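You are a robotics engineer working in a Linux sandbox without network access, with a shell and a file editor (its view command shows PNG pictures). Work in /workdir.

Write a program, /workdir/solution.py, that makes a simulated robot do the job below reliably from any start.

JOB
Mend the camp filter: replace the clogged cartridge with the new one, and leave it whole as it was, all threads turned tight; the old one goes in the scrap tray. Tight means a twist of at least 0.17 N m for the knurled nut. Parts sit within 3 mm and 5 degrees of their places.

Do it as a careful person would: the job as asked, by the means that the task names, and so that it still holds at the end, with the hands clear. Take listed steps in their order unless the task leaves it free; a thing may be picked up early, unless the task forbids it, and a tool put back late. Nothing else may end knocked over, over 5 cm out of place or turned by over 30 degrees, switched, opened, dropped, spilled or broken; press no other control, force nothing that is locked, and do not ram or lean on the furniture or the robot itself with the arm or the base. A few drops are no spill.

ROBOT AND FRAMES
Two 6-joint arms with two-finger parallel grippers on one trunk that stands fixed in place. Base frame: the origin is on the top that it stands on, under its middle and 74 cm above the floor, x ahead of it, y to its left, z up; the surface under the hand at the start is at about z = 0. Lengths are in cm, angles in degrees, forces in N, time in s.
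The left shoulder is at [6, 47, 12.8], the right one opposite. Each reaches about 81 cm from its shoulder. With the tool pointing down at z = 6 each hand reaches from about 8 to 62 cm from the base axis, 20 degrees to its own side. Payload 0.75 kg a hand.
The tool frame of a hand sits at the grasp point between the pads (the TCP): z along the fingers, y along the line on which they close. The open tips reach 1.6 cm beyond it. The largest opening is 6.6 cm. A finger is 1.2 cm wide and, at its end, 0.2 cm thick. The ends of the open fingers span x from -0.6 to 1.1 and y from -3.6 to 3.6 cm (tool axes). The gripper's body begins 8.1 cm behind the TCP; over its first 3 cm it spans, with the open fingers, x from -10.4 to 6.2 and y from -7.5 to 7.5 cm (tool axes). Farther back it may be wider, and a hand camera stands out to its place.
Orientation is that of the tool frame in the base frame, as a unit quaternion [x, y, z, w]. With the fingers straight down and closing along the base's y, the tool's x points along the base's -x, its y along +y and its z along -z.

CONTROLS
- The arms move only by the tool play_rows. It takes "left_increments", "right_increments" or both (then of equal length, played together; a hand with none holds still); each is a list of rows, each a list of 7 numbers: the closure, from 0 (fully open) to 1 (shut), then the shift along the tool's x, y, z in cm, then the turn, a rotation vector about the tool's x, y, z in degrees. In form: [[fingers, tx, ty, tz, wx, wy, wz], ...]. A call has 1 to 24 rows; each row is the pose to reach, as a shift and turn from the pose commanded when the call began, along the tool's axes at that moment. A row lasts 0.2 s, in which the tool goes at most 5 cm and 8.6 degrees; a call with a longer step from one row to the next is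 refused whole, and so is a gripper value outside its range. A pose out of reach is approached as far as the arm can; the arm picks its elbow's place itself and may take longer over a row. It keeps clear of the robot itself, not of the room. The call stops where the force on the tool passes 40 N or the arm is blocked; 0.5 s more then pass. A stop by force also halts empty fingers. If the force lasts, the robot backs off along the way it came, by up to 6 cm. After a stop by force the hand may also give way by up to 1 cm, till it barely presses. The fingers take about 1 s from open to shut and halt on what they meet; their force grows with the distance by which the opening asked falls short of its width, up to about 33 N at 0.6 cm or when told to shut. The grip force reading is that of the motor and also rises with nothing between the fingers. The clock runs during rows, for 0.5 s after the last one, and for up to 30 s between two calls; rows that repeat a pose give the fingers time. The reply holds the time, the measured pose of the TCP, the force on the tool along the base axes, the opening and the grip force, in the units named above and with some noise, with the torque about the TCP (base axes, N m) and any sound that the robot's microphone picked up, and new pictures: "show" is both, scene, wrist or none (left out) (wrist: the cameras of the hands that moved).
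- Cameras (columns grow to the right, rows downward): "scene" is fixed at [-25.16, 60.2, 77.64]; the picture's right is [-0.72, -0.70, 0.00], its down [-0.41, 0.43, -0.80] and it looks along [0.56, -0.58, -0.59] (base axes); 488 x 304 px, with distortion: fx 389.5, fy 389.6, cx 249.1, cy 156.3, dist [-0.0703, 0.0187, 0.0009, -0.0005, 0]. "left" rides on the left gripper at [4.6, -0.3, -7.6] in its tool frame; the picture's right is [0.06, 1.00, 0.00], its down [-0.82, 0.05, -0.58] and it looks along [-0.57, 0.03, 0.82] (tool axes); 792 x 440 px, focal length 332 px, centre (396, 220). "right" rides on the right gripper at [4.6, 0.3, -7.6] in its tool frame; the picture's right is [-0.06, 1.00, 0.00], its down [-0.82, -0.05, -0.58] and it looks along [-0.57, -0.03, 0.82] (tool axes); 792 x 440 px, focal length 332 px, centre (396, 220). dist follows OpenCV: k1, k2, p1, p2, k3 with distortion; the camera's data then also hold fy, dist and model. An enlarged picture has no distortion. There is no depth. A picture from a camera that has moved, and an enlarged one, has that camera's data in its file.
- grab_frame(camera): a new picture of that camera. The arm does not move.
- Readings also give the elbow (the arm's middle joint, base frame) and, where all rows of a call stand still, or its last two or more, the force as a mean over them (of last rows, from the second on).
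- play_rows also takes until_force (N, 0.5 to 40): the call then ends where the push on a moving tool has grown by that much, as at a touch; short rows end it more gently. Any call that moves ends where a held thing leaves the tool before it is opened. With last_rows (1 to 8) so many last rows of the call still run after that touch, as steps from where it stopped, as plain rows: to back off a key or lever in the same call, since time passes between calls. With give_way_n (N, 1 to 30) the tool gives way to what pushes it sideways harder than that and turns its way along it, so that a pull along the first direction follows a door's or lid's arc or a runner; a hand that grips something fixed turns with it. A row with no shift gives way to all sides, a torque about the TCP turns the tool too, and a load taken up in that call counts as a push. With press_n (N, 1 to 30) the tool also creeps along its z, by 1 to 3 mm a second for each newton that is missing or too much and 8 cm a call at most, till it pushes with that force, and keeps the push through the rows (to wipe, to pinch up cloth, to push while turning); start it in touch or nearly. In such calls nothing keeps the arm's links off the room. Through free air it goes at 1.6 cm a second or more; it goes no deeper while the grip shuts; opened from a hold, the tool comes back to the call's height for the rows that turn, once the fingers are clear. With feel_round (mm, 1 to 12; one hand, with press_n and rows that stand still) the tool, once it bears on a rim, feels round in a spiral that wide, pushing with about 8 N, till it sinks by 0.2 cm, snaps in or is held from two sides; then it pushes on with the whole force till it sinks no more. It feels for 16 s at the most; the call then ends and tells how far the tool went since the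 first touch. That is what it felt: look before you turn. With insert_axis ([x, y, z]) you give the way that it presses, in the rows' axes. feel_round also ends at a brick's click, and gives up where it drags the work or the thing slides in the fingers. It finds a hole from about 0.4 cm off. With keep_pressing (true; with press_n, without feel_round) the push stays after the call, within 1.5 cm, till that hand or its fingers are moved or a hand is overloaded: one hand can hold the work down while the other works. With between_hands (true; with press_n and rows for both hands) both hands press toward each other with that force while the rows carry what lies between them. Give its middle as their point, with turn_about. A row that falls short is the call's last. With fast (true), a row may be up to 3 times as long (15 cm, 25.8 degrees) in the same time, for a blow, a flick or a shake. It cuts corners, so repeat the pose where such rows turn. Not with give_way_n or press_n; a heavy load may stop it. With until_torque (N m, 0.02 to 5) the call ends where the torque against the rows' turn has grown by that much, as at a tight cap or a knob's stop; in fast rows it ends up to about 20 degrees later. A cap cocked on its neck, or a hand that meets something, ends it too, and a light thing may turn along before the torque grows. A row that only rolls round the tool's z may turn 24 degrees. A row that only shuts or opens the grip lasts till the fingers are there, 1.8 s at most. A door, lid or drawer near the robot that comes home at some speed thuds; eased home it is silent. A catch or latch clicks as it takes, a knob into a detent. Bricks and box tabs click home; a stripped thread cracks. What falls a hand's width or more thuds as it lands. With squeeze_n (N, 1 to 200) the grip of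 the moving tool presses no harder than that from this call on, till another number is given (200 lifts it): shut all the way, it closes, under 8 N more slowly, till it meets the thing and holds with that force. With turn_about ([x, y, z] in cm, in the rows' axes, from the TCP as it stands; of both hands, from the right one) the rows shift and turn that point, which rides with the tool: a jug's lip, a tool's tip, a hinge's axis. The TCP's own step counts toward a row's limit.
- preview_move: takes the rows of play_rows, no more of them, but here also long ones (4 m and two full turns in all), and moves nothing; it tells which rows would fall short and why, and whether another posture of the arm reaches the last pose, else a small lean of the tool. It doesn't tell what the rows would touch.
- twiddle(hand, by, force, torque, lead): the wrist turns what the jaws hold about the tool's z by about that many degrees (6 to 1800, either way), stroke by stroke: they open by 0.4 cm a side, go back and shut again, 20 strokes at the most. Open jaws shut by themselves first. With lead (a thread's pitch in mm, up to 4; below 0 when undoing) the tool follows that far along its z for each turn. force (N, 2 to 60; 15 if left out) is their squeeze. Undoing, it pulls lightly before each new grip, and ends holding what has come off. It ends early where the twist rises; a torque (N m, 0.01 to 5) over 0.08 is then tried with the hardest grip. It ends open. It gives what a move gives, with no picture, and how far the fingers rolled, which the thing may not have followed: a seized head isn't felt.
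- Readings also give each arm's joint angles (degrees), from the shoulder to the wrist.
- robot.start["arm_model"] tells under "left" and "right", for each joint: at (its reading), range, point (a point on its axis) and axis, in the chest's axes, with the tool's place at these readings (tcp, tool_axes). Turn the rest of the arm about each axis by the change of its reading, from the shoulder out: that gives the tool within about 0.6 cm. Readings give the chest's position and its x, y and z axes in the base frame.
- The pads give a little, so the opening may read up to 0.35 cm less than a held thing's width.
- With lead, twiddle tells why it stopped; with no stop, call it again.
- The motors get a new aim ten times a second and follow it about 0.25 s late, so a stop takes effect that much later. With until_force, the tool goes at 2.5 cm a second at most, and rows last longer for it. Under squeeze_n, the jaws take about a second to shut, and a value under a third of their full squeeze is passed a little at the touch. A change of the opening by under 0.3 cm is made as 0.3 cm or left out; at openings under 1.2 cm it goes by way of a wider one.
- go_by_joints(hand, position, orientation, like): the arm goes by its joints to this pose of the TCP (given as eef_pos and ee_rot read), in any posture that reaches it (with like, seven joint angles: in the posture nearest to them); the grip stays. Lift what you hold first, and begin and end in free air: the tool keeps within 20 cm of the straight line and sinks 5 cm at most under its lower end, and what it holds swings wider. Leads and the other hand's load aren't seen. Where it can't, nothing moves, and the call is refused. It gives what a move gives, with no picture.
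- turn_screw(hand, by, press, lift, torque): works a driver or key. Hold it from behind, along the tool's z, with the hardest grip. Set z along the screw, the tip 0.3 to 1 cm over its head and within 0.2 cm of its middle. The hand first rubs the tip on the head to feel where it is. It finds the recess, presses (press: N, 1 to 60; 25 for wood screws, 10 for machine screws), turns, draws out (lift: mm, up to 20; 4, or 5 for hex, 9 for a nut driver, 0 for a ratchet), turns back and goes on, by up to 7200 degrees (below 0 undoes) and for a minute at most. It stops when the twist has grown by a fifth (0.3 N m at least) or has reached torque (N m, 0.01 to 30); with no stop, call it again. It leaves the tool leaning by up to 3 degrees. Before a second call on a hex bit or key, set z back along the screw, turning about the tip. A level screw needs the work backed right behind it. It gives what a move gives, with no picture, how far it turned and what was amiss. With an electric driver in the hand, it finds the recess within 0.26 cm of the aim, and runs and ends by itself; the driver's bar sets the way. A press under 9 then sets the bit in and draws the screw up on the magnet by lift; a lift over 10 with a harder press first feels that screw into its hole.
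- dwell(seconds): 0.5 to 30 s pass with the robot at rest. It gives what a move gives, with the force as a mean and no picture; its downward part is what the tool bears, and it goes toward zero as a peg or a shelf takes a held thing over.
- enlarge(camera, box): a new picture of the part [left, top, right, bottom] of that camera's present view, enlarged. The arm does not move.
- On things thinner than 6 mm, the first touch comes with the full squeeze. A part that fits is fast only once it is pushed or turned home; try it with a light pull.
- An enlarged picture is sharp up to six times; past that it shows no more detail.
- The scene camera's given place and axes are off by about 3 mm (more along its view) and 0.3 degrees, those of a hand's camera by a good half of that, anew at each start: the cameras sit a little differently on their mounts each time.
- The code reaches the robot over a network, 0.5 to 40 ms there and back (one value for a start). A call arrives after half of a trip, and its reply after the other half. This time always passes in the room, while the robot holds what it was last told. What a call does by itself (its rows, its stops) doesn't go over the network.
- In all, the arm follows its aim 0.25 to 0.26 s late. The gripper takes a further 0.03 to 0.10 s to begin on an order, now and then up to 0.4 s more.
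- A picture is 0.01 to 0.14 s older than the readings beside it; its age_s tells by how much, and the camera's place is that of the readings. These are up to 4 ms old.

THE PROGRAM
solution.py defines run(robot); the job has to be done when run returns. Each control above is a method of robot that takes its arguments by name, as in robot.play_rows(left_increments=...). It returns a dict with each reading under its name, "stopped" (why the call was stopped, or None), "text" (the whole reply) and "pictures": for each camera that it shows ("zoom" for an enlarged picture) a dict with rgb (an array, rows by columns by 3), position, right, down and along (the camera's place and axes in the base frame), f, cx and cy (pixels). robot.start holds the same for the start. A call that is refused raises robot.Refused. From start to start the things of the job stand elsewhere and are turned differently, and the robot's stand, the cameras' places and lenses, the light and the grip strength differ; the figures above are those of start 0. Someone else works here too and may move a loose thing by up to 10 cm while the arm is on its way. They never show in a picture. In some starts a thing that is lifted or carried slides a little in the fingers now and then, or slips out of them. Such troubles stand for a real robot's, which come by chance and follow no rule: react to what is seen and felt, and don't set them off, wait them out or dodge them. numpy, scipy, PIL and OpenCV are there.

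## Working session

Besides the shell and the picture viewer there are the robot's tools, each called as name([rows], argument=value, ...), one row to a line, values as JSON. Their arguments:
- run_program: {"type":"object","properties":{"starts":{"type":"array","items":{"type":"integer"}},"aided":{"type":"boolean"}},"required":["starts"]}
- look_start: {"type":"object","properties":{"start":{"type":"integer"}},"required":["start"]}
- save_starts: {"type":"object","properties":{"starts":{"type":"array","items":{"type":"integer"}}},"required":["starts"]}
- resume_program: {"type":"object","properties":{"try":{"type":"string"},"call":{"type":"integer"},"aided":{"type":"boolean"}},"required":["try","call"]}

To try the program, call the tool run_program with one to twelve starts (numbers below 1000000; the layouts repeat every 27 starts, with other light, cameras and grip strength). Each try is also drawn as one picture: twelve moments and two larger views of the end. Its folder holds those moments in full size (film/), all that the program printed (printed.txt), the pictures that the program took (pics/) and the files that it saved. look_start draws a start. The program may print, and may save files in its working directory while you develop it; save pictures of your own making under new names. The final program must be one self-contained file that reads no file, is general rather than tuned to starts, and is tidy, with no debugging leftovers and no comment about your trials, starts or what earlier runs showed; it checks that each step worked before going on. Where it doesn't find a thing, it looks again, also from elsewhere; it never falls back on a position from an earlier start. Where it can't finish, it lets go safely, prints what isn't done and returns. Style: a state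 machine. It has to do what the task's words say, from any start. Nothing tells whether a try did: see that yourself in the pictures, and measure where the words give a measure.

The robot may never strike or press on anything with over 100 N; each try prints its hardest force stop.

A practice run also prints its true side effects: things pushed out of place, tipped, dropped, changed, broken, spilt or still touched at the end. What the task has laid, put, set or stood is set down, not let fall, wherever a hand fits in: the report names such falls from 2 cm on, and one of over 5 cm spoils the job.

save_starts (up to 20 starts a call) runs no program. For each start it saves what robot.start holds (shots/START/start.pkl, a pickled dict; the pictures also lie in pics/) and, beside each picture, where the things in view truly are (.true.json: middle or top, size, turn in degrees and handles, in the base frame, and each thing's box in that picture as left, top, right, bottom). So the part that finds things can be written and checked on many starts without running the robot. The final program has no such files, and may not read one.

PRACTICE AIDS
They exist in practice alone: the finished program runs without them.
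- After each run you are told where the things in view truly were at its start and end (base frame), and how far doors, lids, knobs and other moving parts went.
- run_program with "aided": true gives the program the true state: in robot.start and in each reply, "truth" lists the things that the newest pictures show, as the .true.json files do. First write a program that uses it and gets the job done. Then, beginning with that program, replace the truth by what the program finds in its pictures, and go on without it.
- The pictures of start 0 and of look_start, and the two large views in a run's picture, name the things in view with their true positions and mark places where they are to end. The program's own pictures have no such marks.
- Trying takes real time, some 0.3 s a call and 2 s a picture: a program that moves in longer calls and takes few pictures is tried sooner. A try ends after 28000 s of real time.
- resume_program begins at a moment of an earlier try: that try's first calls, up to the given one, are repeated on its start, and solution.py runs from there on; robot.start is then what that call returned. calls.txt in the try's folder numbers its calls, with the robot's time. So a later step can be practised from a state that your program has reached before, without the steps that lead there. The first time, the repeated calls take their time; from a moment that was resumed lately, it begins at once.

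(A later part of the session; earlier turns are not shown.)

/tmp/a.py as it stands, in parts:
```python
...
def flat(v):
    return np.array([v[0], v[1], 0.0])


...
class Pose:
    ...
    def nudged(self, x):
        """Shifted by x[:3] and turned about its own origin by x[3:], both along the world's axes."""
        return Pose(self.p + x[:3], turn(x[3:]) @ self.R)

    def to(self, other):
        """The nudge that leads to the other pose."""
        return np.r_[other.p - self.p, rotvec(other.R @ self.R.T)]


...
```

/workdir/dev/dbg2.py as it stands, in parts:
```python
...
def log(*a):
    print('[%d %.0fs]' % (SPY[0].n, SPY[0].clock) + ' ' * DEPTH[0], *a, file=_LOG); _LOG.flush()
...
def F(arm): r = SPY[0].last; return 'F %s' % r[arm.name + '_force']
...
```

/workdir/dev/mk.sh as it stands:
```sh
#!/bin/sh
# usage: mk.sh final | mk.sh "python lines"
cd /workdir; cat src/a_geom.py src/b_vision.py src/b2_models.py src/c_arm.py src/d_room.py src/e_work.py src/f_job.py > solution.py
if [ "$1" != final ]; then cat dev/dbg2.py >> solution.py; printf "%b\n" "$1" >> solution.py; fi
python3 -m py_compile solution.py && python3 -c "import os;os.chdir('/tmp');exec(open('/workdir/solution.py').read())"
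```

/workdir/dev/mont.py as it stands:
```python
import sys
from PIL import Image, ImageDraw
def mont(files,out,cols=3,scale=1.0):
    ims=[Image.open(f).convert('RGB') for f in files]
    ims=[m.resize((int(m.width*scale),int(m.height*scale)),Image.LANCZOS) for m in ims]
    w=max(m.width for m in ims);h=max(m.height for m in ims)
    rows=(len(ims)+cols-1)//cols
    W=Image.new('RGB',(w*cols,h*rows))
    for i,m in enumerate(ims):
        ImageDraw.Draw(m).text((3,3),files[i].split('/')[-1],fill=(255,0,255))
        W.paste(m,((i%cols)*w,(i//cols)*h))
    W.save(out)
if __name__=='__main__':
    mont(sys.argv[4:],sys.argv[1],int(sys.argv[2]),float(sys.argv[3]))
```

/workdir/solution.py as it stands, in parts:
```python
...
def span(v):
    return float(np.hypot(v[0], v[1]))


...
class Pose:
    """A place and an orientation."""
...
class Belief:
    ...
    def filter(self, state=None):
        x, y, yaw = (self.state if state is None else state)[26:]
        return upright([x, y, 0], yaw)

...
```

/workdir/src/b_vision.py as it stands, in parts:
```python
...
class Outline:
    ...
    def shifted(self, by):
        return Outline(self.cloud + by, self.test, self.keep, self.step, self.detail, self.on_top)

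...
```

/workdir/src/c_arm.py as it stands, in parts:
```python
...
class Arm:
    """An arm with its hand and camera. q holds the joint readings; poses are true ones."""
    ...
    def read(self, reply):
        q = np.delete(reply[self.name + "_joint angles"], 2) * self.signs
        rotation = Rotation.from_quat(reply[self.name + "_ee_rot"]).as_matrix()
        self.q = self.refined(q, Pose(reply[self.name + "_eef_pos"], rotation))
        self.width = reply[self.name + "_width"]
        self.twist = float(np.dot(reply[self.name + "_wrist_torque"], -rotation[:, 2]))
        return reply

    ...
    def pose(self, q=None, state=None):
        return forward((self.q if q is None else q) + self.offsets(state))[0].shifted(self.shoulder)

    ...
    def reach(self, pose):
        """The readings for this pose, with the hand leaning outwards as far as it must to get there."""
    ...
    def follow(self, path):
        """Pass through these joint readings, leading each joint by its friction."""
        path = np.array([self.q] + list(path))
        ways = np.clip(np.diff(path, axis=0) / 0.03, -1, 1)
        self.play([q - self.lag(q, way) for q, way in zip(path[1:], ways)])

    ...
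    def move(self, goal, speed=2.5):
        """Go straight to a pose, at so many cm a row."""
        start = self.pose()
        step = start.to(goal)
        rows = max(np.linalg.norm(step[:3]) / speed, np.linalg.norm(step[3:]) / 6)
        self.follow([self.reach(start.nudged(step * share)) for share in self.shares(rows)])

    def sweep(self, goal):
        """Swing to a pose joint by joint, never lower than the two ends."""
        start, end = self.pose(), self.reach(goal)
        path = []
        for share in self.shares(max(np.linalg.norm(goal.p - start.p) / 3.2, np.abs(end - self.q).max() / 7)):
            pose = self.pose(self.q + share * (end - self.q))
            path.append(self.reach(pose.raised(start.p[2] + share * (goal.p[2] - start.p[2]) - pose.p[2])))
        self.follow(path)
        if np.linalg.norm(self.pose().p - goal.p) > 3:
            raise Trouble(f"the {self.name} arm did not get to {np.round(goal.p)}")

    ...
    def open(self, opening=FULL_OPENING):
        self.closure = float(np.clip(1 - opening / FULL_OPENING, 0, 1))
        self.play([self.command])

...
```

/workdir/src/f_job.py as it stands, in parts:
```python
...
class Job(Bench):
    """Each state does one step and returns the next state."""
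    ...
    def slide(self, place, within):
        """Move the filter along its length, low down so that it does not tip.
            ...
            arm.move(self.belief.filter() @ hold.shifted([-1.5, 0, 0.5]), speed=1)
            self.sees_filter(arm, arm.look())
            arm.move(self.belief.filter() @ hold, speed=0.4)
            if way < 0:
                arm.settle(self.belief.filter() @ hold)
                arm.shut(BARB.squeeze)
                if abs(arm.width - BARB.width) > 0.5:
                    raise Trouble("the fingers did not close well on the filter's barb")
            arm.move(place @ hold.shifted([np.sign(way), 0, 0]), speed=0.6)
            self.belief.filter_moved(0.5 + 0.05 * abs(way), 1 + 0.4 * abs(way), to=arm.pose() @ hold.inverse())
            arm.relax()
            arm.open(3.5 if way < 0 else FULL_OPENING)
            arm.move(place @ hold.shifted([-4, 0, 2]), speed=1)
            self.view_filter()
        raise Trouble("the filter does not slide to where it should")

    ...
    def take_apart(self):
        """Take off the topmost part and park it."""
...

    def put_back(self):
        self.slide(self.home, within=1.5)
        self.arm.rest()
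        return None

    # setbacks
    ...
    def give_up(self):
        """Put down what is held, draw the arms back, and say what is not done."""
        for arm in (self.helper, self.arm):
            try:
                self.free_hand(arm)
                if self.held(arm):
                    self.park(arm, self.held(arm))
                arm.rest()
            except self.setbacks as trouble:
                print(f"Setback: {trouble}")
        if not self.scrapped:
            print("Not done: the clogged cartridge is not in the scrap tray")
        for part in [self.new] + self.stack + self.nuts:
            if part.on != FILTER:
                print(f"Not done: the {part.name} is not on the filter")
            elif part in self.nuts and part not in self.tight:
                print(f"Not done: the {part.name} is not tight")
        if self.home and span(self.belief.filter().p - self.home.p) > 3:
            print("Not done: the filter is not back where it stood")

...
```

```bash
cd /workdir; python3 - <<'E'
p='src/c_arm.py'; s=open(p).read()
old='''    def sweep(self, goal):
'''
new='''    def drag(self, goal):
        """Go straight and slowly against a load, in stages, each aimed off by what the one before it missed."""
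        start, lead = self.pose(), np.zeros(3)
        step = start.to(goal)
        shares = self.shares(np.linalg.norm(step[:3]) / 0.6)
        for stage in np.array_split(shares, len(shares) // 6 + 1):
            path = [start.nudged(step * share) for share in stage]
            self.follow([self.reach(pose.shifted(lead)) for pose in path])
            lead = np.clip(lead + flat(path[-1].p - self.pose().p), -2, 2)

    def sweep(self, goal):
'''
assert old in s; open(p,'w').write(s.replace(old,new))
p='src/f_job.py'; s=open(p).read()
old='''            arm.move(place @ hold.shifted([np.sign(way), 0, 0]), speed=0.6)
'''
new='''            arm.drag(place @ hold.shifted([-0.5, 0, 0]))
'''
assert old in s; open(p,'w').write(s.replace(old,new))
E
cat > dev/x15.py <<'E'
RESUME='062_start425/s0091_take_apart.pk'
Job.take_apart = lambda job: job.put_back
Job.take_apart.__name__ = 'take_apart'
_f2 = Arm.follow
def f2(arm, path):
    path = list(path); who = traceback.extract_stack(limit=2)[0].name; _f2(arm, path)
    if who in ('drag', 'move', 'relax'): log(who, 'aim', arm.pose(path[-1]).p, '%.1f' % arm.pose(path[-1]).yaw, 'got', arm.pose().p, '%.1f' % arm.pose().yaw, F(arm))
Arm.follow = f2
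E
dev/mk.sh "$(cat dev/x15.py)" && echo ok
```

```text
ok
```

resume_program(try="062_start425", call=91, aided=true)

```text
start 425: the program ran to its end; ended at 145 s after 22 calls; force stops 0; side effects: none; picture: runs/063_start425/film.png
truly, at the start (base frame, cm): new cartridge middle [48.8, -18.1, 4.3], turned -131.0 degrees; carbon block middle [37.0, 5.0, 13.2], turned -90.0 degrees; strainer disc middle [37.0, 5.0, 14.5], turned -90.0 degrees; filter dome middle [37.0, 5.0, 10.0], turned -90.0 degrees; yoke bar middle [37.0, 5.0, 17.5], turned -90.0 degrees; knurled nut middle [37.0, 10.2, 18.8], turned -90.0 degrees; knurled nut middle [37.0, -0.2, 18.8], turned -90.0 degrees; clogged cartridge middle [37.0, 5.0, 8.1], turned -90.0 degrees; scrap top [38.0, 32.0, 0.4], turned -90.0 degrees; filter base middle [37.0, 5.0, 9.4], turned -90.0 degrees; scrap tray middle [38.0, 32.0, 1.3], turned -90.0 degrees; filter leaflet middle [56.7, 28.3, 13.3], turned -95.0 degrees
truly, at the end (base frame, cm): new cartridge middle [18.2, -8.8, 4.3], turned -96.0 degrees; carbon block middle [38.0, 4.4, 13.2], turned -92.0 degrees; strainer disc middle [38.0, 4.4, 14.5], turned -92.0 degrees; filter dome middle [38.0, 4.5, 10.0], turned -92.0 degrees; yoke bar middle [38.0, 4.5, 17.5], turned -92.0 degrees; knurled nut middle [38.2, 9.6, 18.8], turned -92.0 degrees; knurled nut middle [37.8, -0.7, 18.8], turned -92.0 degrees; clogged cartridge middle [38.0, 4.4, 8.1], turned -92.0 degrees; scrap top [38.0, 32.0, 0.4], turned -90.0 degrees; scrap tray middle [38.0, 32.0, 1.3], turned -90.0 degrees; filter leaflet middle [56.7, 28.3, 13.3], turned -95.0 degrees
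calls 113 clock 145.4
```

```bash
cd /workdir; d=$(ls -d runs/* | tail -1); echo $d; cut -c1-150 $d/log.txt
```

```text
runs/063_start425
[91 112s] == STATE put_back 13:26:33
[91 112s] slide P[36.99  4.83  0.  ]
[91 112s]  view_filter
[93 113s]   filter r True 166/0.92 F [ 37.54 -15.07] 86.4 err [ 0.34 -0.07] 0.4 tilt 0 [ 0.42  0.46 -0.68 -1.61 -0.22 -3.99  0.04  0.02 -0.19 -0.16  0
[96 120s]  move aim [ 36.91 -29.83   7.69] -93.6 got [ 36.93 -29.92   7.78] -93.3 F [1.8, -0.4, 6.3]
[97 120s]  filter r True 121/0.75 F [ 37.52 -14.97] 86.7 err [0.32 0.03] 0.7 tilt 0 [ 0.49  0.75 -0.5  -1.77 -0.49 -4.05  0.04  0.01 -0.19 -0.2   0.31
[98 122s]  move aim [ 37.12 -27.24   3.19] -93.3 got [ 37.1  -27.36   3.2 ] -93.2 F [-7.3, -3.5, 3.4]
[99 122s]  filter r True 61/0.81 F [ 37.53 -14.97] 86.7 err [0.33 0.03] 0.7 tilt 0 [ 0.5   0.78 -0.52 -1.77 -0.45 -4.06  0.04  0.01 -0.19 -0.2   0.3  
[100 124s]  move aim [ 37.21 -25.74   2.69] -93.3 got [ 37.29 -25.9    2.65] -93.0 F [-10.7, -5.5, 2.1]
[101 125s]  drag aim [ 37.29 -22.39   2.66] -92.4 got [ 37.68 -23.43   2.33] -92.9 F [-11.8, -17.8, 3.7]
[102 127s]  drag aim [ 36.91 -17.85   2.67] -91.9 got [ 37.48 -18.99   2.13] -92.5 F [-12.9, -18.3, 2.3]
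[103 129s]  drag aim [ 36.74 -14.24   2.67] -91.3 got [ 37.39 -15.51   2.1 ] -92.4 F [-11.0, -20.8, 3.0]
[104 131s]  drag aim [ 36.66 -10.6    2.68] -90.8 got [ 37.31 -11.78   2.17] -92.1 F [-11.0, -21.3, 3.3]
[105 132s]  drag aim [36.66 -7.78  2.69] -90.3 got [37.51 -9.1   2.12] -91.6 F [-11.3, -24.1, 4.8]
[106 134s]  drag aim [36.46 -5.11  2.69] -89.9 got [37.41 -6.39  2.  ] -91.7 F [-12.8, -24.6, 2.2]
[107 134s]  relax aim [37.41 -6.39  2.  ] -91.7 got [37.42 -6.39  1.98] -91.5 F [1.7, 2.5, -0.2]
[109 137s]  move aim [37.32 -9.94  4.69] -89.9 got [37.3  -9.97  4.56] -89.2 F [10.5, 9.4, -5.5]
[109 137s]  view_filter
[110 139s]   move aim [37.3  -9.97 22.58] -89.2 got [ 37.18 -10.01  22.48] -89.4 F [-0.4, 2.2, -8.9]
[112 142s]   filter r True 194/0.90 F [38.44  4.35] 87.4 err [ 0.44 -0.15] -0.6 tilt 0 [ 0.54  0.51 -0.63 -1.69 -0.53 -3.92  0.04 -0.   -0.2  -0.23  0
```

```bash
cd /workdir; python3 - <<'E'
p='src/f_job.py'; s=open(p).read()
old='''    def put_back(self):
        self.slide(self.home, within=1.5)
'''
new='''    def put_back(self):
        """Push the filter back, a little short of whatever stood close behind it."""
        if span(self.belief.filter().p - self.home.p) > 2:
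            self.slide(self.home @ Pose([-1, 0, 0]), within=1.5)
'''
assert old in s; s=s.replace(old,new)
s=s.replace("span(self.belief.filter().p - self.home.p) > 3:","span(self.belief.filter().p - self.home.p) > 4:")
open(p,'w').write(s)
E
dev/mk.sh final && cp solution.py final_v6.py; awk 'length>130' solution.py | wc -l; grep -c "development\|pickle\|open('" solution.py; diff final_v5.py final_v6.py
```

```text
0
0
941a942,951
>     def drag(self, goal):
>         """Go straight and slowly against a load, in stages, each aimed off by what the one before it missed."""
>         start, lead = self.pose(), np.zeros(3)
>         step = start.to(goal)
>         shares = self.shares(np.linalg.norm(step[:3]) / 0.6)
>         for stage in np.array_split(shares, len(shares) // 6 + 1):
>             path = [start.nudged(step * share) for share in stage]
>             self.follow([self.reach(pose.shifted(lead)) for pose in path])
>             lead = np.clip(lead + flat(path[-1].p - self.pose().p), -2, 2)
> 
1004c1014
<         lead = 0.0
---
>         leads = {1: 0.0, -1: 0.0}
1008,1009c1018,1020
<             depth = lead - miss()[2]
<             lead = np.clip(depth - self.nod(depth), -0.3, 0.3)
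---
>             way = 1 if miss()[2] < 0 else -1
>             step = max(abs(miss()[2]) + leads[way], 0.03)
>             leads[way] = np.clip(step - way * self.nod(way * step), -0.3, 0.3)
1885c1896
<             arm.move(place @ hold.shifted([np.sign(way), 0, 0]), speed=0.6)
---
>             arm.drag(place @ hold.shifted([-0.5, 0, 0]))
2017c2028,2030
<         self.slide(self.home, within=1.5)
---
>         """Push the filter back, a little short of whatever stood close behind it."""
>         if span(self.belief.filter().p - self.home.p) > 2:
>             self.slide(self.home @ Pose([-1, 0, 0]), within=1.5)
2025a2039
>         arm.relax()
2029,2030c2043,2045
<             part.on, part.local = FILTER, Pose(part.seat + THREAD * UP)
<         arm.relax()
---
>             if not self.comes_off():
>                 part.on, part.local = FILTER, Pose(part.seat + THREAD * UP)
>                 arm.relax()
2103c2118
<         if self.home and span(self.belief.filter().p - self.home.p) > 3:
---
>         if self.home and span(self.belief.filter().p - self.home.p) > 4:
```

run_program(starts=[433,434,435,436,437,438,439,440,441,442,450,452])

```text
start 433: the program ran to its end; ended at 1103 s after 835 calls; force stops 1, the hardest at 40 N; side effects: none; picture: runs/064_start433/film.png
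truly, at the start (base frame, cm): new cartridge middle [30.4, -37.2, 4.3], turned 25.0 degrees; carbon block middle [22.0, -10.0, 13.2], turned -90.0 degrees; strainer disc middle [22.0, -10.0, 14.5], turned -90.0 degrees; filter dome middle [22.0, -10.0, 10.0], turned -90.0 degrees; yoke bar middle [22.0, -10.0, 17.5], turned -90.0 degrees; knurled nut middle [22.0, -4.8, 18.8], turned -90.0 degrees; knurled nut middle [22.0, -15.2, 18.8], turned -90.0 degrees; clogged cartridge middle [22.0, -10.0, 8.1], turned -90.0 degrees; scrap top [23.0, 17.0, 0.4], turned -90.0 degrees; filter base middle [22.0, -10.0, 9.4], turned -90.0 degrees; filter leaflet middle [46.9, 18.0, 13.3], turned -72.0 degrees; scrap tray middle [23.0, 17.0, 1.3], turned -90.0 degrees
truly, at the end (base frame, cm): new cartridge middle [22.1, -10.1, 8.1], turned 59.0 degrees; seal ring middle [22.1, -10.1, 11.2], turned -70.0 degrees; carbon block middle [22.1, -10.1, 13.2], turned -90.0 degrees; strainer disc middle [22.2, -10.1, 14.5], turned -90.0 degrees; filter dome middle [22.1, -10.2, 10.0], turned -90.0 degrees; yoke bar middle [22.0, -10.1, 17.5], turned -90.0 degrees; knurled nut middle [22.1, -4.9, 18.9], turned 173.0 degrees; knurled nut middle [22.1, -15.3, 18.8], turned 77.0 degrees; clogged cartridge middle [23.1, 17.2, 4.7], turned -46.0 degrees; scrap top [23.0, 17.0, 0.4], turned -90.0 degrees; filter leaflet middle [46.9, 18.0, 13.3], turned -72.0 degrees; scrap tray middle [23.0, 17.0, 1.3], turned -90.0 degrees
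Setback: turning the far nut was stopped: stopped in row 6 (right hand): the force on the tool passed its limit at 40 N (the readings are from after the stop); the commanded pose is now the measured one

start 434: the program ran to its end; ended at 1130 s after 870 calls; force stops 0; side effects: none; picture: runs/064_start434/film.png
truly, at the start (base frame, cm): new cartridge middle [32.2, -15.5, 4.3], turned -122.0 degrees; carbon block middle [32.0, 5.0, 13.2], turned -90.0 degrees; strainer disc middle [32.0, 5.0, 14.5], turned -90.0 degrees; filter dome middle [32.0, 5.0, 10.0], turned -90.0 degrees; yoke bar middle [32.0, 5.0, 17.5], turned -90.0 degrees; knurled nut middle [32.0, 10.2, 18.8], turned -90.0 degrees; knurled nut middle [32.0, -0.2, 18.8], turned -90.0 degrees; clogged cartridge middle [32.0, 5.0, 8.1], turned -90.0 degrees; scrap top [33.0, 32.0, 0.4], turned -90.0 degrees; filter base middle [32.0, 5.0, 9.4], turned -90.0 degrees; scrap tray middle [33.0, 32.0, 1.3], turned -90.0 degrees; filter leaflet middle [57.4, 27.6, 13.3], turned -84.0 degrees
truly, at the end (base frame, cm): new cartridge middle [33.3, 3.1, 8.1], turned -95.0 degrees; carbon block middle [33.4, 3.0, 13.2], turned -93.0 degrees; strainer disc middle [33.4, 3.0, 14.5], turned -93.0 degrees; filter dome middle [33.4, 3.0, 10.0], turned -94.0 degrees; yoke bar middle [33.3, 3.0, 17.5], turned -93.0 degrees; knurled nut middle [33.5, 8.3, 18.9], turned 166.0 degrees; knurled nut middle [33.1, -2.1, 18.8], turned 28.0 degrees; clogged cartridge middle [32.8, 31.9, 4.7], turned -19.0 degrees; scrap top [33.0, 32.0, 0.4], turned -90.0 degrees; scrap tray middle [33.0, 32.0, 1.3], turned -90.0 degrees; filter leaflet middle [57.4, 27.6, 13.3], turned -84.0 degrees

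start 435: the program ran to its end; ended at 1429 s after 1086 calls; force stops 0; side effects: none; picture: runs/064_start435/film.png
truly, at the start (base frame, cm): new cartridge middle [31.0, -32.4, 4.3], turned -147.0 degrees; carbon block middle [27.0, -5.0, 13.2], turned -90.0 degrees; strainer disc middle [27.0, -5.0, 14.5], turned -90.0 degrees; filter dome middle [27.0, -5.0, 10.0], turned -90.0 degrees; yoke bar middle [27.0, -5.0, 17.5], turned -90.0 degrees; knurled nut middle [27.0, 0.2, 18.8], turned -90.0 degrees; knurled nut middle [27.0, -10.2, 18.8], turned -90.0 degrees; clogged cartridge middle [27.0, -5.0, 8.1], turned -90.0 degrees; scrap top [28.0, 22.0, 0.4], turned -90.0 degrees; filter base middle [27.0, -5.0, 9.4], turned -90.0 degrees; scrap tray middle [28.0, 22.0, 1.3], turned -90.0 degrees
truly, at the end (base frame, cm): new cartridge middle [27.8, -6.7, 8.1], turned -124.0 degrees; carbon block middle [27.8, -6.8, 13.2], turned -92.0 degrees; strainer disc middle [27.8, -6.8, 14.5], turned -79.0 degrees; filter dome middle [27.8, -6.7, 10.0], turned -93.0 degrees; yoke bar middle [27.8, -6.7, 17.5], turned -92.0 degrees; knurled nut middle [27.9, -1.4, 18.9], turned 177.0 degrees; knurled nut middle [27.6, -11.8, 18.8], turned 71.0 degrees; clogged cartridge middle [28.1, 21.9, 4.7], turned -22.0 degrees; scrap top [28.0, 22.0, 0.4], turned -90.0 degrees; scrap tray middle [28.0, 22.0, 1.3], turned -90.0 degrees; filter leaflet middle [52.5, 16.1, 13.3], turned -85.0 degrees
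Setback: the right arm was stopped: stopped in row 6 (right hand): the held thing left the tool; the commanded pose is now the measured one
Setback: the seal ring is not under the hand
Setback: the carbon block would not go on

start 436: the program ran to its end; ended at 1234 s after 944 calls; force stops 0; side effects: none; picture: runs/064_start436/film.png
truly, at the start (base frame, cm): new cartridge middle [15.3, -13.3, 4.3], turned -98.0 degrees; seal ring middle [22.0, 5.0, 11.2], turned -90.0 degrees; carbon block middle [22.0, 5.0, 13.2], turned -90.0 degrees; strainer disc middle [22.0, 5.0, 14.5], turned -90.0 degrees; filter dome middle [22.0, 5.0, 10.0], turned -90.0 degrees; yoke bar middle [22.0, 5.0, 17.5], turned -90.0 degrees; knurled nut middle [22.0, 10.2, 18.8], turned -90.0 degrees; knurled nut middle [22.0, -0.2, 18.8], turned -90.0 degrees; clogged cartridge middle [22.0, 5.0, 8.1], turned -90.0 degrees; scrap top [23.0, 32.0, 0.4], turned -90.0 degrees; filter leaflet middle [48.8, 31.4, 13.3], turned -84.0 degrees; scrap tray middle [23.0, 32.0, 1.3], turned -90.0 degrees; filter base middle [22.0, 5.0, 9.4], turned -90.0 degrees
truly, at the end (base frame, cm): new cartridge middle [23.2, 3.1, 8.1], turned -53.0 degrees; seal ring middle [23.3, 3.0, 11.2], turned -89.0 degrees; carbon block middle [23.3, 3.0, 13.2], turned -91.0 degrees; strainer disc middle [23.3, 3.0, 14.5], turned -91.0 degrees; filter dome middle [23.3, 3.0, 10.0], turned -92.0 degrees; yoke bar middle [23.2, 3.1, 17.5], turned -91.0 degrees; knurled nut middle [23.3, 8.4, 18.9], turned 143.0 degrees; knurled nut middle [23.2, -2.0, 18.8], turned 112.0 degrees; clogged cartridge middle [22.9, 32.3, 4.7], turned -159.0 degrees; scrap top [23.0, 32.0, 0.4],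 turned -90.0 degrees; filter leaflet middle [48.8, 31.4, 13.3], turned -84.0 degrees; scrap tray middle [23.0, 32.0, 1.3], turned -90.0 degrees

start 437: the program ran to its end; ended at 1108 s after 842 calls; force stops 0; side effects: none; picture: runs/064_start437/film.png
truly, at the start (base frame, cm): new cartridge middle [39.6, -26.6, 4.3], turned 10.0 degrees; seal ring middle [37.0, -10.0, 11.2], turned -90.0 degrees; carbon block middle [37.0, -10.0, 13.2], turned -90.0 degrees; strainer disc middle [37.0, -10.0, 14.5], turned -90.0 degrees; filter dome middle [37.0, -10.0, 10.0], turned -90.0 degrees; yoke bar middle [37.0, -10.0, 17.5], turned -90.0 degrees; knurled nut middle [37.0, -4.8, 18.8], turned -90.0 degrees; knurled nut middle [37.0, -15.2, 18.8], turned -90.0 degrees; clogged cartridge middle [37.0, -10.0, 8.1], turned -90.0 degrees; scrap top [38.0, 17.0, 0.4], turned -90.0 degrees; filter base middle [37.0, -10.0, 9.4], turned -90.0 degrees; scrap tray middle [38.0, 17.0, 1.3], turned -90.0 degrees
truly, at the end (base frame, cm): new cartridge middle [37.1, -11.4, 8.1], turned 13.0 degrees; seal ring middle [37.2, -11.4, 11.2], turned -89.0 degrees; carbon block middle [37.2, -11.4, 13.2], turned -91.0 degrees; strainer disc middle [37.2, -11.3, 14.5], turned -91.0 degrees; filter dome middle [37.2, -11.4, 10.0], turned -91.0 degrees; yoke bar middle [37.1, -11.4, 17.5], turned -91.0 degrees; knurled nut middle [37.2, -6.3, 18.9], turned 173.0 degrees; knurled nut middle [37.0, -16.7, 18.8], turned 59.0 degrees; clogged cartridge middle [37.7, 17.1, 4.7], turned -57.0 degrees; scrap top [38.0, 17.0, 0.4], turned -90.0 degrees; scrap tray middle [38.0, 17.0, 1.3], turned -90.0 degrees

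start 438: the program ran to its end; ended at 1143 s after 888 calls; force stops 0; side effects: none; picture: runs/064_start438/film.png
truly, at the start (base frame, cm): new cartridge middle [30.4, -24.0, 4.3], turned -118.0 degrees; carbon block middle [37.0, -5.0, 13.2], turned -90.0 degrees; strainer disc middle [37.0, -5.0, 14.5], turned -90.0 degrees; filter dome middle [37.0, -5.0, 10.0], turned -90.0 degrees; yoke bar middle [37.0, -5.0, 17.5], turned -90.0 degrees; knurled nut middle [37.0, 0.2, 18.8], turned -90.0 degrees; knurled nut middle [37.0, -10.2, 18.8], turned -90.0 degrees; clogged cartridge middle [37.0, -5.0, 8.1], turned -90.0 degrees; scrap top [38.0, 22.0, 0.4], turned -90.0 degrees; filter base middle [37.0, -5.0, 9.4], turned -90.0 degrees; scrap tray middle [38.0, 22.0, 1.3], turned -90.0 degrees
truly, at the end (base frame, cm): new cartridge middle [37.5, -6.3, 8.1], turned -84.0 degrees; carbon block middle [37.5, -6.3, 13.2], turned -90.0 degrees; strainer disc middle [37.5, -6.3, 14.5], turned -90.0 degrees; filter dome middle [37.5, -6.2, 10.0], turned -92.0 degrees; yoke bar middle [37.6, -6.2, 17.5], turned -90.0 degrees; knurled nut middle [37.6, -1.0, 18.9], turned 168.0 degrees; knurled nut middle [37.5, -11.4, 18.8], turned 21.0 degrees; clogged cartridge middle [37.8, 22.3, 4.7], turned -52.0 degrees; scrap top [38.1, 22.0, 0.4], turned -90.0 degrees; scrap tray middle [38.1, 22.0, 1.3], turned -90.0 degrees
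Setback: the right arm was stopped: stopped in row 7 (right hand): the held thing left the tool; the commanded pose is now the measured one

start 439: the program ran to its end; ended at 1147 s after 876 calls; force stops 0; side effects: none; picture: runs/064_start439/film.png
truly, at the start (base frame, cm): new cartridge middle [44.2, -12.5, 4.3], turned 148.0 degrees; carbon block middle [32.0, 0.0, 13.2], turned -90.0 degrees; strainer disc middle [32.0, 0.0, 14.5], turned -90.0 degrees; filter dome middle [32.0, 0.0, 10.0], turned -90.0 degrees; yoke bar middle [32.0, 0.0, 17.5], turned -90.0 degrees; knurled nut middle [32.0, 5.2, 18.8], turned -90.0 degrees; knurled nut middle [32.0, -5.2, 18.8], turned -90.0 degrees; clogged cartridge middle [32.0, 0.0, 8.1], turned -90.0 degrees; scrap top [33.0, 27.0, 0.4], turned -90.0 degrees; filter base middle [32.0, 0.0, 9.4], turned -90.0 degrees; scrap tray middle [33.0, 27.0, 1.3], turned -90.0 degrees; filter leaflet middle [57.0, 30.4, 13.3], turned -86.0 degrees
truly, at the end (base frame, cm): new cartridge middle [33.2, -1.8, 8.1], turned 179.0 degrees; carbon block middle [33.2, -1.9, 13.2], turned -92.0 degrees; strainer disc middle [33.3, -1.9, 14.5], turned -92.0 degrees; filter dome middle [33.3, -1.8, 10.0], turned -93.0 degrees; yoke bar middle [33.3, -1.8, 17.5], turned -92.0 degrees; knurled nut middle [33.5, 3.4, 18.9], turned 152.0 degrees; knurled nut middle [33.1, -7.0, 18.8], turned 46.0 degrees; clogged cartridge middle [32.9, 27.2, 4.7], turned -29.0 degrees; scrap tray middle [33.0, 27.0, 1.3], turned -90.0 degrees; filter leaflet middle [57.0, 30.4, 13.3], turned -86.0 degrees

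start 440: the program ran to its end; ended at 1054 s after 820 calls; force stops 0; side effects: none; picture: runs/064_start440/film.png
truly, at the start (base frame, cm): new cartridge middle [31.0, -28.6, 4.3], turned -55.0 degrees; carbon block middle [32.0, -10.0, 13.2], turned -90.0 degrees; strainer disc middle [32.0, -10.0, 14.5], turned -90.0 degrees; filter dome middle [32.0, -10.0, 10.0], turned -90.0 degrees; yoke bar middle [32.0, -10.0, 17.5], turned -90.0 degrees; knurled nut middle [32.0, -4.8, 18.8], turned -90.0 degrees; knurled nut middle [32.0, -15.2, 18.8], turned -90.0 degrees; clogged cartridge middle [32.0, -10.0, 8.1], turned -90.0 degrees; scrap top [33.0, 17.0, 0.4], turned -90.0 degrees; filter base middle [32.0, -10.0, 9.4], turned -90.0 degrees; filter leaflet middle [53.9, 24.2, 13.3], turned -96.0 degrees
truly, at the end (base frame, cm): new cartridge middle [31.4, -9.8, 8.1], turned -44.0 degrees; carbon block middle [31.5, -9.7, 13.2], turned -98.0 degrees; strainer disc middle [31.4, -9.7, 14.5], turned -98.0 degrees; filter dome middle [31.3, -9.7, 10.0], turned -99.0 degrees; yoke bar middle [31.4, -9.9, 17.5], turned -98.0 degrees; knurled nut middle [32.0, -4.7, 18.9], turned 177.0 degrees; knurled nut middle [30.7, -15.0, 18.8], turned 86.0 degrees; clogged cartridge middle [33.1, 16.9, 4.7], turned -64.0 degrees; scrap top [33.0, 17.0, 0.4], turned -90.0 degrees; filter leaflet middle [53.9, 24.2, 13.3], turned -96.0 degrees; scrap tray middle [33.0, 17.0, 1.3], turned -90.0 degrees

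start 441: the program ran to its end; ended at 1344 s after 992 calls; force stops 0; side effects: none; picture: runs/064_start441/film.png
truly, at the start (base frame, cm): new cartridge middle [13.2, -23.1, 4.3], turned -78.0 degrees; carbon block middle [22.0, -5.0, 13.2], turned -90.0 degrees; strainer disc middle [22.0, -5.0, 14.5], turned -90.0 degrees; filter dome middle [22.0, -5.0, 10.0], turned -90.0 degrees; yoke bar middle [22.0, -5.0, 17.5], turned -90.0 degrees; knurled nut middle [22.0, 0.2, 18.8], turned -90.0 degrees; knurled nut middle [22.0, -10.2, 18.8], turned -90.0 degrees; clogged cartridge middle [22.0, -5.0, 8.1], turned -90.0 degrees; scrap top [23.0, 22.0, 0.4], turned -90.0 degrees; filter leaflet middle [41.9, 27.9, 13.3], turned -93.0 degrees; filter base middle [22.0, -5.0, 9.4], turned -90.0 degrees; scrap tray middle [23.0, 22.0, 1.3], turned -90.0 degrees
truly, at the end (base frame, cm): new cartridge middle [22.1, -4.9, 8.1], turned -137.0 degrees; seal ring middle [22.2, -4.9, 11.2], turned -90.0 degrees; carbon block middle [22.2, -4.9, 13.2], turned -90.0 degrees; strainer disc middle [22.3, -4.9, 14.5], turned -91.0 degrees; filter dome middle [22.2, -5.0, 10.0], turned -92.0 degrees; yoke bar middle [22.2, -5.0, 17.5], turned -91.0 degrees; knurled nut middle [22.2, 0.3, 18.9], turned 61.0 degrees; knurled nut middle [22.0, -10.1, 18.8], turned 67.0 degrees; clogged cartridge middle [23.1, 22.1, 4.7], turned -133.0 degrees; scrap top [23.0, 22.0, 0.4], turned -90.0 degrees; filter leaflet middle [41.9, 27.9, 13.3], turned -93.0 degrees; scrap tray middle [23.0, 22.0, 1.3], turned -90.0 degrees
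Setback: the right arm was stopped: stopped in row 5 (right hand): the held thing left the tool; the commanded pose is now the measured one

start 442: the program ran to its end; ended at 1160 s after 889 calls; force stops 0; side effects: none; picture: runs/064_start442/film.png
truly, at the start (base frame, cm): new cartridge middle [26.5, -32.8, 4.3], turned 64.0 degrees; carbon block middle [37.0, -5.0, 13.2], turned -90.0 degrees; strainer disc middle [37.0, -5.0, 14.5], turned -90.0 degrees; filter dome middle [37.0, -5.0, 10.0], turned -90.0 degrees; yoke bar middle [37.0, -5.0, 17.5], turned -90.0 degrees; knurled nut middle [37.0, 0.2, 18.8], turned -90.0 degrees; knurled nut middle [37.0, -10.2, 18.8], turned -90.0 degrees; clogged cartridge middle [37.0, -5.0, 8.1], turned -90.0 degrees; scrap top [38.0, 22.0, 0.4], turned -90.0 degrees; filter base middle [37.0, -5.0, 9.4], turned -90.0 degrees; scrap tray middle [38.0, 22.0, 1.3], turned -90.0 degrees
truly, at the end (base frame, cm): new cartridge middle [38.2, -6.6, 8.1], turned 84.0 degrees; carbon block middle [38.3, -6.6, 13.2], turned -94.0 degrees; strainer disc middle [38.3, -6.6, 14.5], turned -95.0 degrees; filter dome middle [38.2, -6.6, 10.0], turned -94.0 degrees; yoke bar middle [38.1, -6.5, 17.5], turned -93.0 degrees; knurled nut middle [38.3, -1.4, 18.9], turned 166.0 degrees; knurled nut middle [37.9, -11.8, 18.8], turned 70.0 degrees; clogged cartridge middle [38.0, 22.0, 4.7], turned -53.0 degrees; scrap top [38.0, 22.0, 0.4], turned -90.0 degrees; scrap tray middle [38.0, 22.0, 1.3], turned -90.0 degrees

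start 450: the program ran to its end; ended at 1111 s after 867 calls; force stops 0; side effects: none; picture: runs/064_start450/film.png
truly, at the start (base frame, cm): new cartridge middle [17.1, -7.7, 4.3], turned -5.0 degrees; seal ring middle [27.0, 0.0, 11.2], turned -90.0 degrees; carbon block middle [27.0, 0.0, 13.2], turned -90.0 degrees; strainer disc middle [27.0, 0.0, 14.5], turned -90.0 degrees; filter dome middle [27.0, 0.0, 10.0], turned -90.0 degrees; yoke bar middle [27.0, 0.0, 17.5], turned -90.0 degrees; knurled nut middle [27.0, 5.2, 18.8], turned -90.0 degrees; knurled nut middle [27.0, -5.2, 18.8], turned -90.0 degrees; clogged cartridge middle [27.0, 0.0, 8.1], turned -90.0 degrees; scrap top [28.0, 27.0, 0.4], turned -90.0 degrees; filter base middle [27.0, 0.0, 9.4], turned -90.0 degrees; scrap tray middle [28.0, 27.0, 1.3], turned -90.0 degrees; filter leaflet middle [55.8, 16.3, 13.3], turned -95.0 degrees
truly, at the end (base frame, cm): new cartridge middle [28.6, -2.1, 8.1], turned -46.0 degrees; seal ring middle [28.6, -2.1, 11.2], turned -92.0 degrees; carbon block middle [28.5, -2.1, 13.2], turned -93.0 degrees; strainer disc middle [28.6, -2.1, 14.5], turned -93.0 degrees; filter dome middle [28.6, -2.1, 10.0], turned -93.0 degrees; yoke bar middle [28.5, -2.0, 17.5], turned -93.0 degrees; knurled nut middle [28.7, 3.1, 18.9], turned 170.0 degrees; knurled nut middle [28.3, -7.3, 18.8], turned 71.0 degrees; clogged cartridge middle [27.7, 26.9, 4.7], turned -37.0 degrees; scrap top [28.0, 27.0, 0.4], turned -90.0 degrees; scrap tray middle [28.0, 27.0, 1.3], turned -90.0 degrees

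start 452: the program ran to its end; ended at 1080 s after 843 calls; force stops 0; side effects: none; picture: runs/064_start452/film.png
truly, at the start (base frame, cm): new cartridge middle [48.8, -18.1, 4.3], turned -131.0 degrees; seal ring middle [37.0, 5.0, 11.2], turned -90.0 degrees; carbon block middle [37.0, 5.0, 13.2], turned -90.0 degrees; strainer disc middle [37.0, 5.0, 14.5], turned -90.0 degrees; filter dome middle [37.0, 5.0, 10.0], turned -90.0 degrees; yoke bar middle [37.0, 5.0, 17.5], turned -90.0 degrees; knurled nut middle [37.0, 10.2, 18.8], turned -90.0 degrees; knurled nut middle [37.0, -0.2, 18.8], turned -90.0 degrees; clogged cartridge middle [37.0, 5.0, 8.1], turned -90.0 degrees; scrap top [38.0, 32.0, 0.4], turned -90.0 degrees; filter base middle [37.0, 5.0, 9.4], turned -90.0 degrees; scrap tray middle [38.0, 32.0, 1.3], turned -90.0 degrees; filter leaflet middle [56.7, 28.3, 13.3], turned -95.0 degrees
truly, at the end (base frame, cm): new cartridge middle [38.0, 3.0, 8.1], turned -113.0 degrees; carbon block middle [38.0, 3.0, 13.2], turned -92.0 degrees; strainer disc middle [38.0, 3.0, 14.5], turned -90.0 degrees; filter dome middle [38.0, 3.0, 10.0], turned -93.0 degrees; yoke bar middle [38.1, 3.0, 17.5], turned -92.0 degrees; knurled nut middle [38.3, 8.3, 18.9], turned 166.0 degrees; knurled nut middle [37.9, -2.1, 18.8], turned 64.0 degrees; clogged cartridge middle [38.2, 32.9, 4.7], turned -37.0 degrees; scrap top [38.0, 32.0, 0.4], turned -90.0 degrees; scrap tray middle [38.0, 32.0, 1.3], turned -90.0 degrees; filter leaflet middle [56.7, 28.3, 13.3], turned -95.0 degrees
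```

```bash
cd /workdir; for d in $(ls -d runs/064_*); do echo "$d: $(cat $d/printed.txt | tr '\n' '|' | cut -c1-600)"; done
```

```text
runs/064_start433: Setback: turning the far nut was stopped: stopped in row 6 (right hand): the force on the tool passed its limit at 40 N (the readings are from after the stop); the commanded pose is now the measured one|
runs/064_start434: 
runs/064_start435: Setback: the right arm was stopped: stopped in row 6 (right hand): the held thing left the tool; the commanded pose is now the measured one|Setback: the seal ring is not under the hand|Setback: the carbon block would not go on|
runs/064_start436: 
runs/064_start437: 
runs/064_start438: Setback: the right arm was stopped: stopped in row 7 (right hand): the held thing left the tool; the commanded pose is now the measured one|
runs/064_start439: 
runs/064_start440: 
runs/064_start441: Setback: the right arm was stopped: stopped in row 5 (right hand): the held thing left the tool; the commanded pose is now the measured one|
runs/064_start442: 
runs/064_start450: 
runs/064_start452: 
```

```bash
cd /workdir; cmp solution.py final_v6.py && echo same; cat dev/x13.py; tail -2 runs/064_start441/calls.txt; tail -1 runs/064_start435/calls.txt; ls runs/064_start441/pics | grep png | tail -3; ls runs/064_start435/pics | grep -c png; cat /tmp/mont.py
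```

```text
same

# from the end of a finished try: at what twist does each nut turn on, and back?
def _state(job, nut):
    SPY[0].grab_frame(camera=job.arm.name); T = SPY[0].truth; p = job.pose(nut).p
    return min(T['knurled nut'], key=lambda x: np.linalg.norm(np.array(x['centre'])[:2] - p[:2]))['yaw']
def run(robot):
    SPY[0] = Spy(robot); now = robot.start
    SPY[0].start = pickle.load(open(f'/workdir/shots/{START}/start.pkl', 'rb'))
    job = JOB[0] = Job(SPY[0]); arm = job.arm
    arm.read(now); arm.take_command(); arm.open(); arm.rest()
    views = []
    for lookout in job.lookouts(arm):
        arm.travel(lookout); views.append(arm.look())
    arm.gain = table_gain([v.image for v in views])
    for v in views: v.image *= arm.gain
    arm.learn_from_fingers(views[-1]); job.calibrate(arm, views)
    pose = job.belief.filter(); bearing = arm.bearing(pose.p)
    job.home = upright(pose.p, bearing + wrap(pose.yaw - bearing, 180)); job.belief.filter_moved(0, 0, to=job.home)
    job.draw_near()
    for nut in job.nuts[::-1]:
        job.come_to_nut(nut)
        if nut is job.nuts[1]: job.find_roll_axis()
        job.grip_nut(nut, -60, squeeze=200); row = [(_state(job, nut), round(arm.twist, 2))]
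        for by in (-3, -3, -3, 3, 3, 3, 3):
            job.turn_nut(nut, by); twist = round(arm.twist, 2); row.append((_state(job, nut), twist))
        print(nut.name, '(true yaw, twist):', row)
        job.release_nut()
    job.put_back()
991 1341.3 s play_rows
992 1343.7 s play_rows
1086 1429.3 s play_rows
975_right.png
986_right.png
989_right.png
210
import sys, cv2, numpy as np
run, out, ids = sys.argv[1], sys.argv[2], sys.argv[3:]
ims=[]
for i in ids:
    im=cv2.imread(f'/workdir/runs/{run}/pics/{i}_right.png'); im=cv2.resize(im,(528,293),interpolation=cv2.INTER_AREA)
    cv2.putText(im,i,(5,20),0,0.7,(0,255,255),2); ims.append(im)
while len(ims)%3: ims.append(ims[0]*0)
cv2.imwrite(out,np.vstack([np.hstack(ims[k:k+3]) for k in range(0,len(ims),3)]))
```

View /workdir/runs/064_start441/film.png

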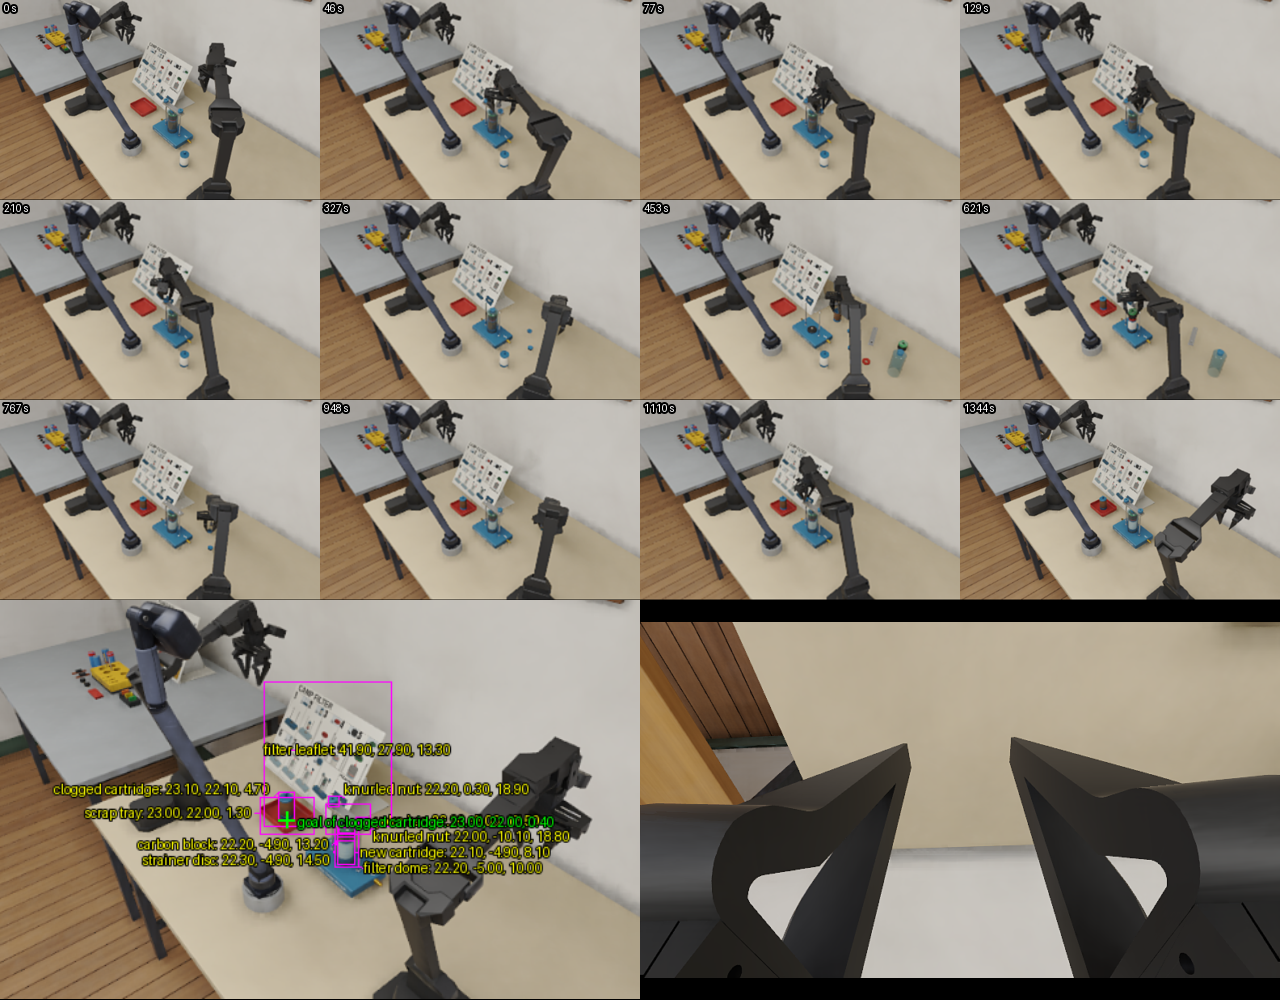

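View /workdir/runs/064_start435/film.png

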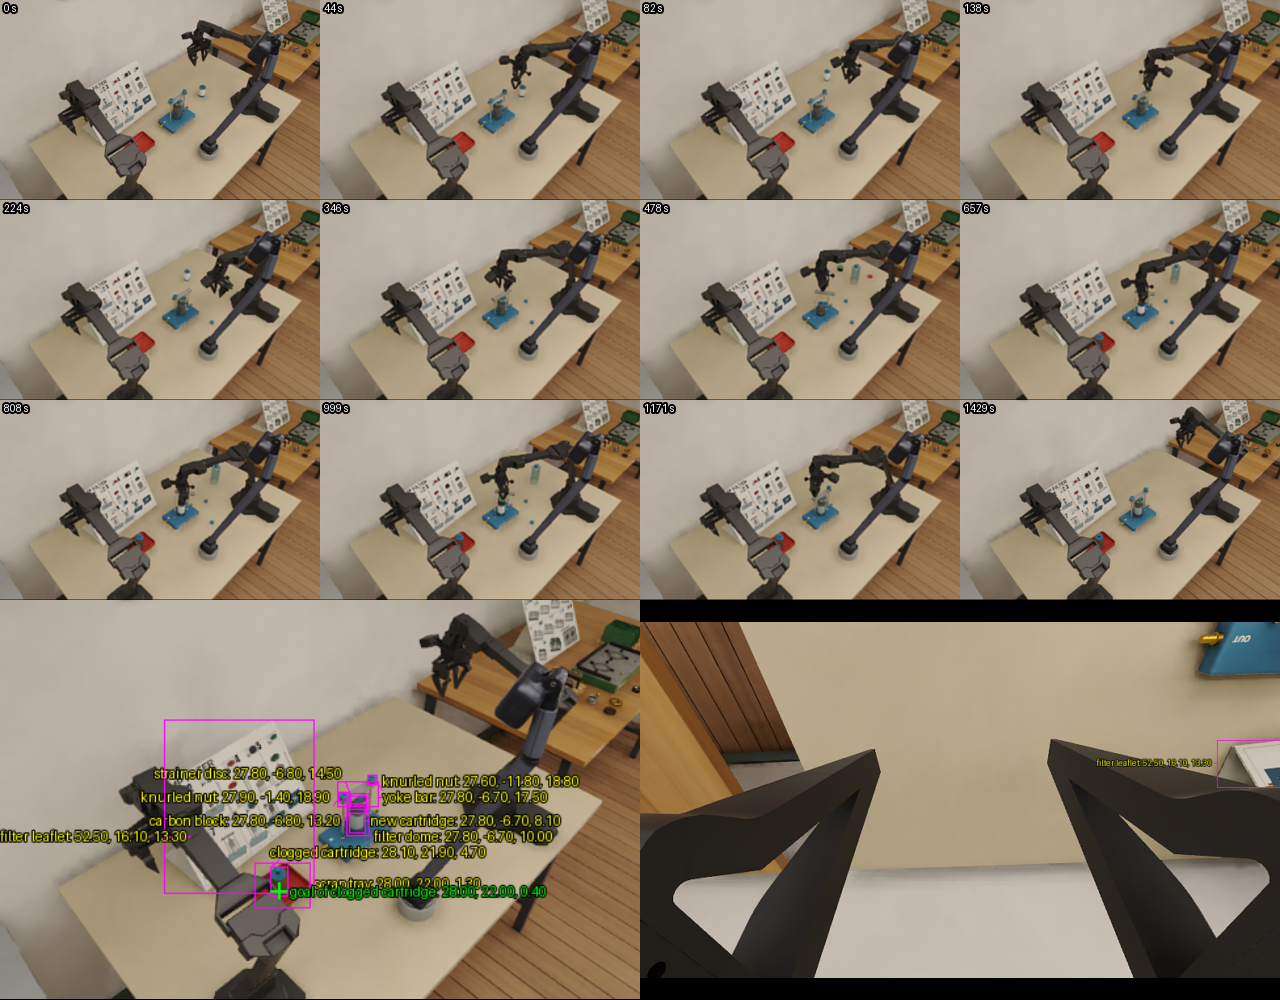

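```bash
cd /workdir; python3 - <<'E'
import cv2, numpy as np, glob, os
def mont(run, files, out):
    ims=[]
    for f in files:
        im=cv2.resize(cv2.imread(f),(396,220),interpolation=cv2.INTER_AREA)
        cv2.putText(im,os.path.basename(f),(5,20),0,0.6,(0,255,255),2); ims.append(im)
    while len(ims)%4: ims.append(ims[0]*0)
    cv2.imwrite(out,np.vstack([np.hstack(ims[k:k+4]) for k in range(0,len(ims),4)]))
key=lambda f:int(os.path.basename(f).split('_')[0])
f=sorted(glob.glob('runs/064_start441/pics/*.png'),key=key); g=[x for x in f if key(x)>560]
mont('',g[::max(1,len(g)//23)][:23]+[g[-1]],'/tmp/m441.png')
f=sorted(glob.glob('runs/064_start435/pics/*.png'),key=key); g=[x for x in f if 470<key(x)<800]
mont('',g[::max(1,len(g)//22)][:23]+[f[-1]],'/tmp/m435.png')
E
grep -n "^NUT\b\|^NUT =" -A4 src/b2_models.py; grep -n "def attitudes" -A10 src/b2_models.py src/b_vision.py
```

```text
91:NUT = Kind(np.vstack([disc(1.2, 0.5, 1.7), circle(0.68, 0)]),
92-           [Outline(disc(1.2, 0.55, 1.7, 0.06), bluer, step=2, on_top=True), NUT_HOLE],
93-           (is_blue, 1.5, 4.5), width=2.3, tips=0.6, squeeze=20, pad=0.0, blur=6)
94-YOKE = Kind(box(6.6, 1.3, 0, 1),
95-            [Outline(box(6.6, 1.29, 1, 1), plainer)]
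src/b2_models.py:34:    def attitudes(self):
src/b2_models.py-35-        """All the ways in which the thing may lie after a fall."""
src/b2_models.py-36-        kind = self.standing
src/b2_models.py-37-        if kind is TOPPED_BLOCK:
src/b2_models.py-38-            return [kind] + BLOCK.attitudes()
src/b2_models.py-39-        return [kind] + [Fallen(kind, tilt) for tilt in (TUMBLES[kind].tilts if kind in TUMBLES else ())]
src/b2_models.py-40-
src/b2_models.py-41-
src/b2_models.py-42-class Fallen(Kind):
src/b2_models.py-43-    """A round thing that has tipped towards x. The origin is under the point of its axis at which it is gripped."""
src/b2_models.py-44-
```

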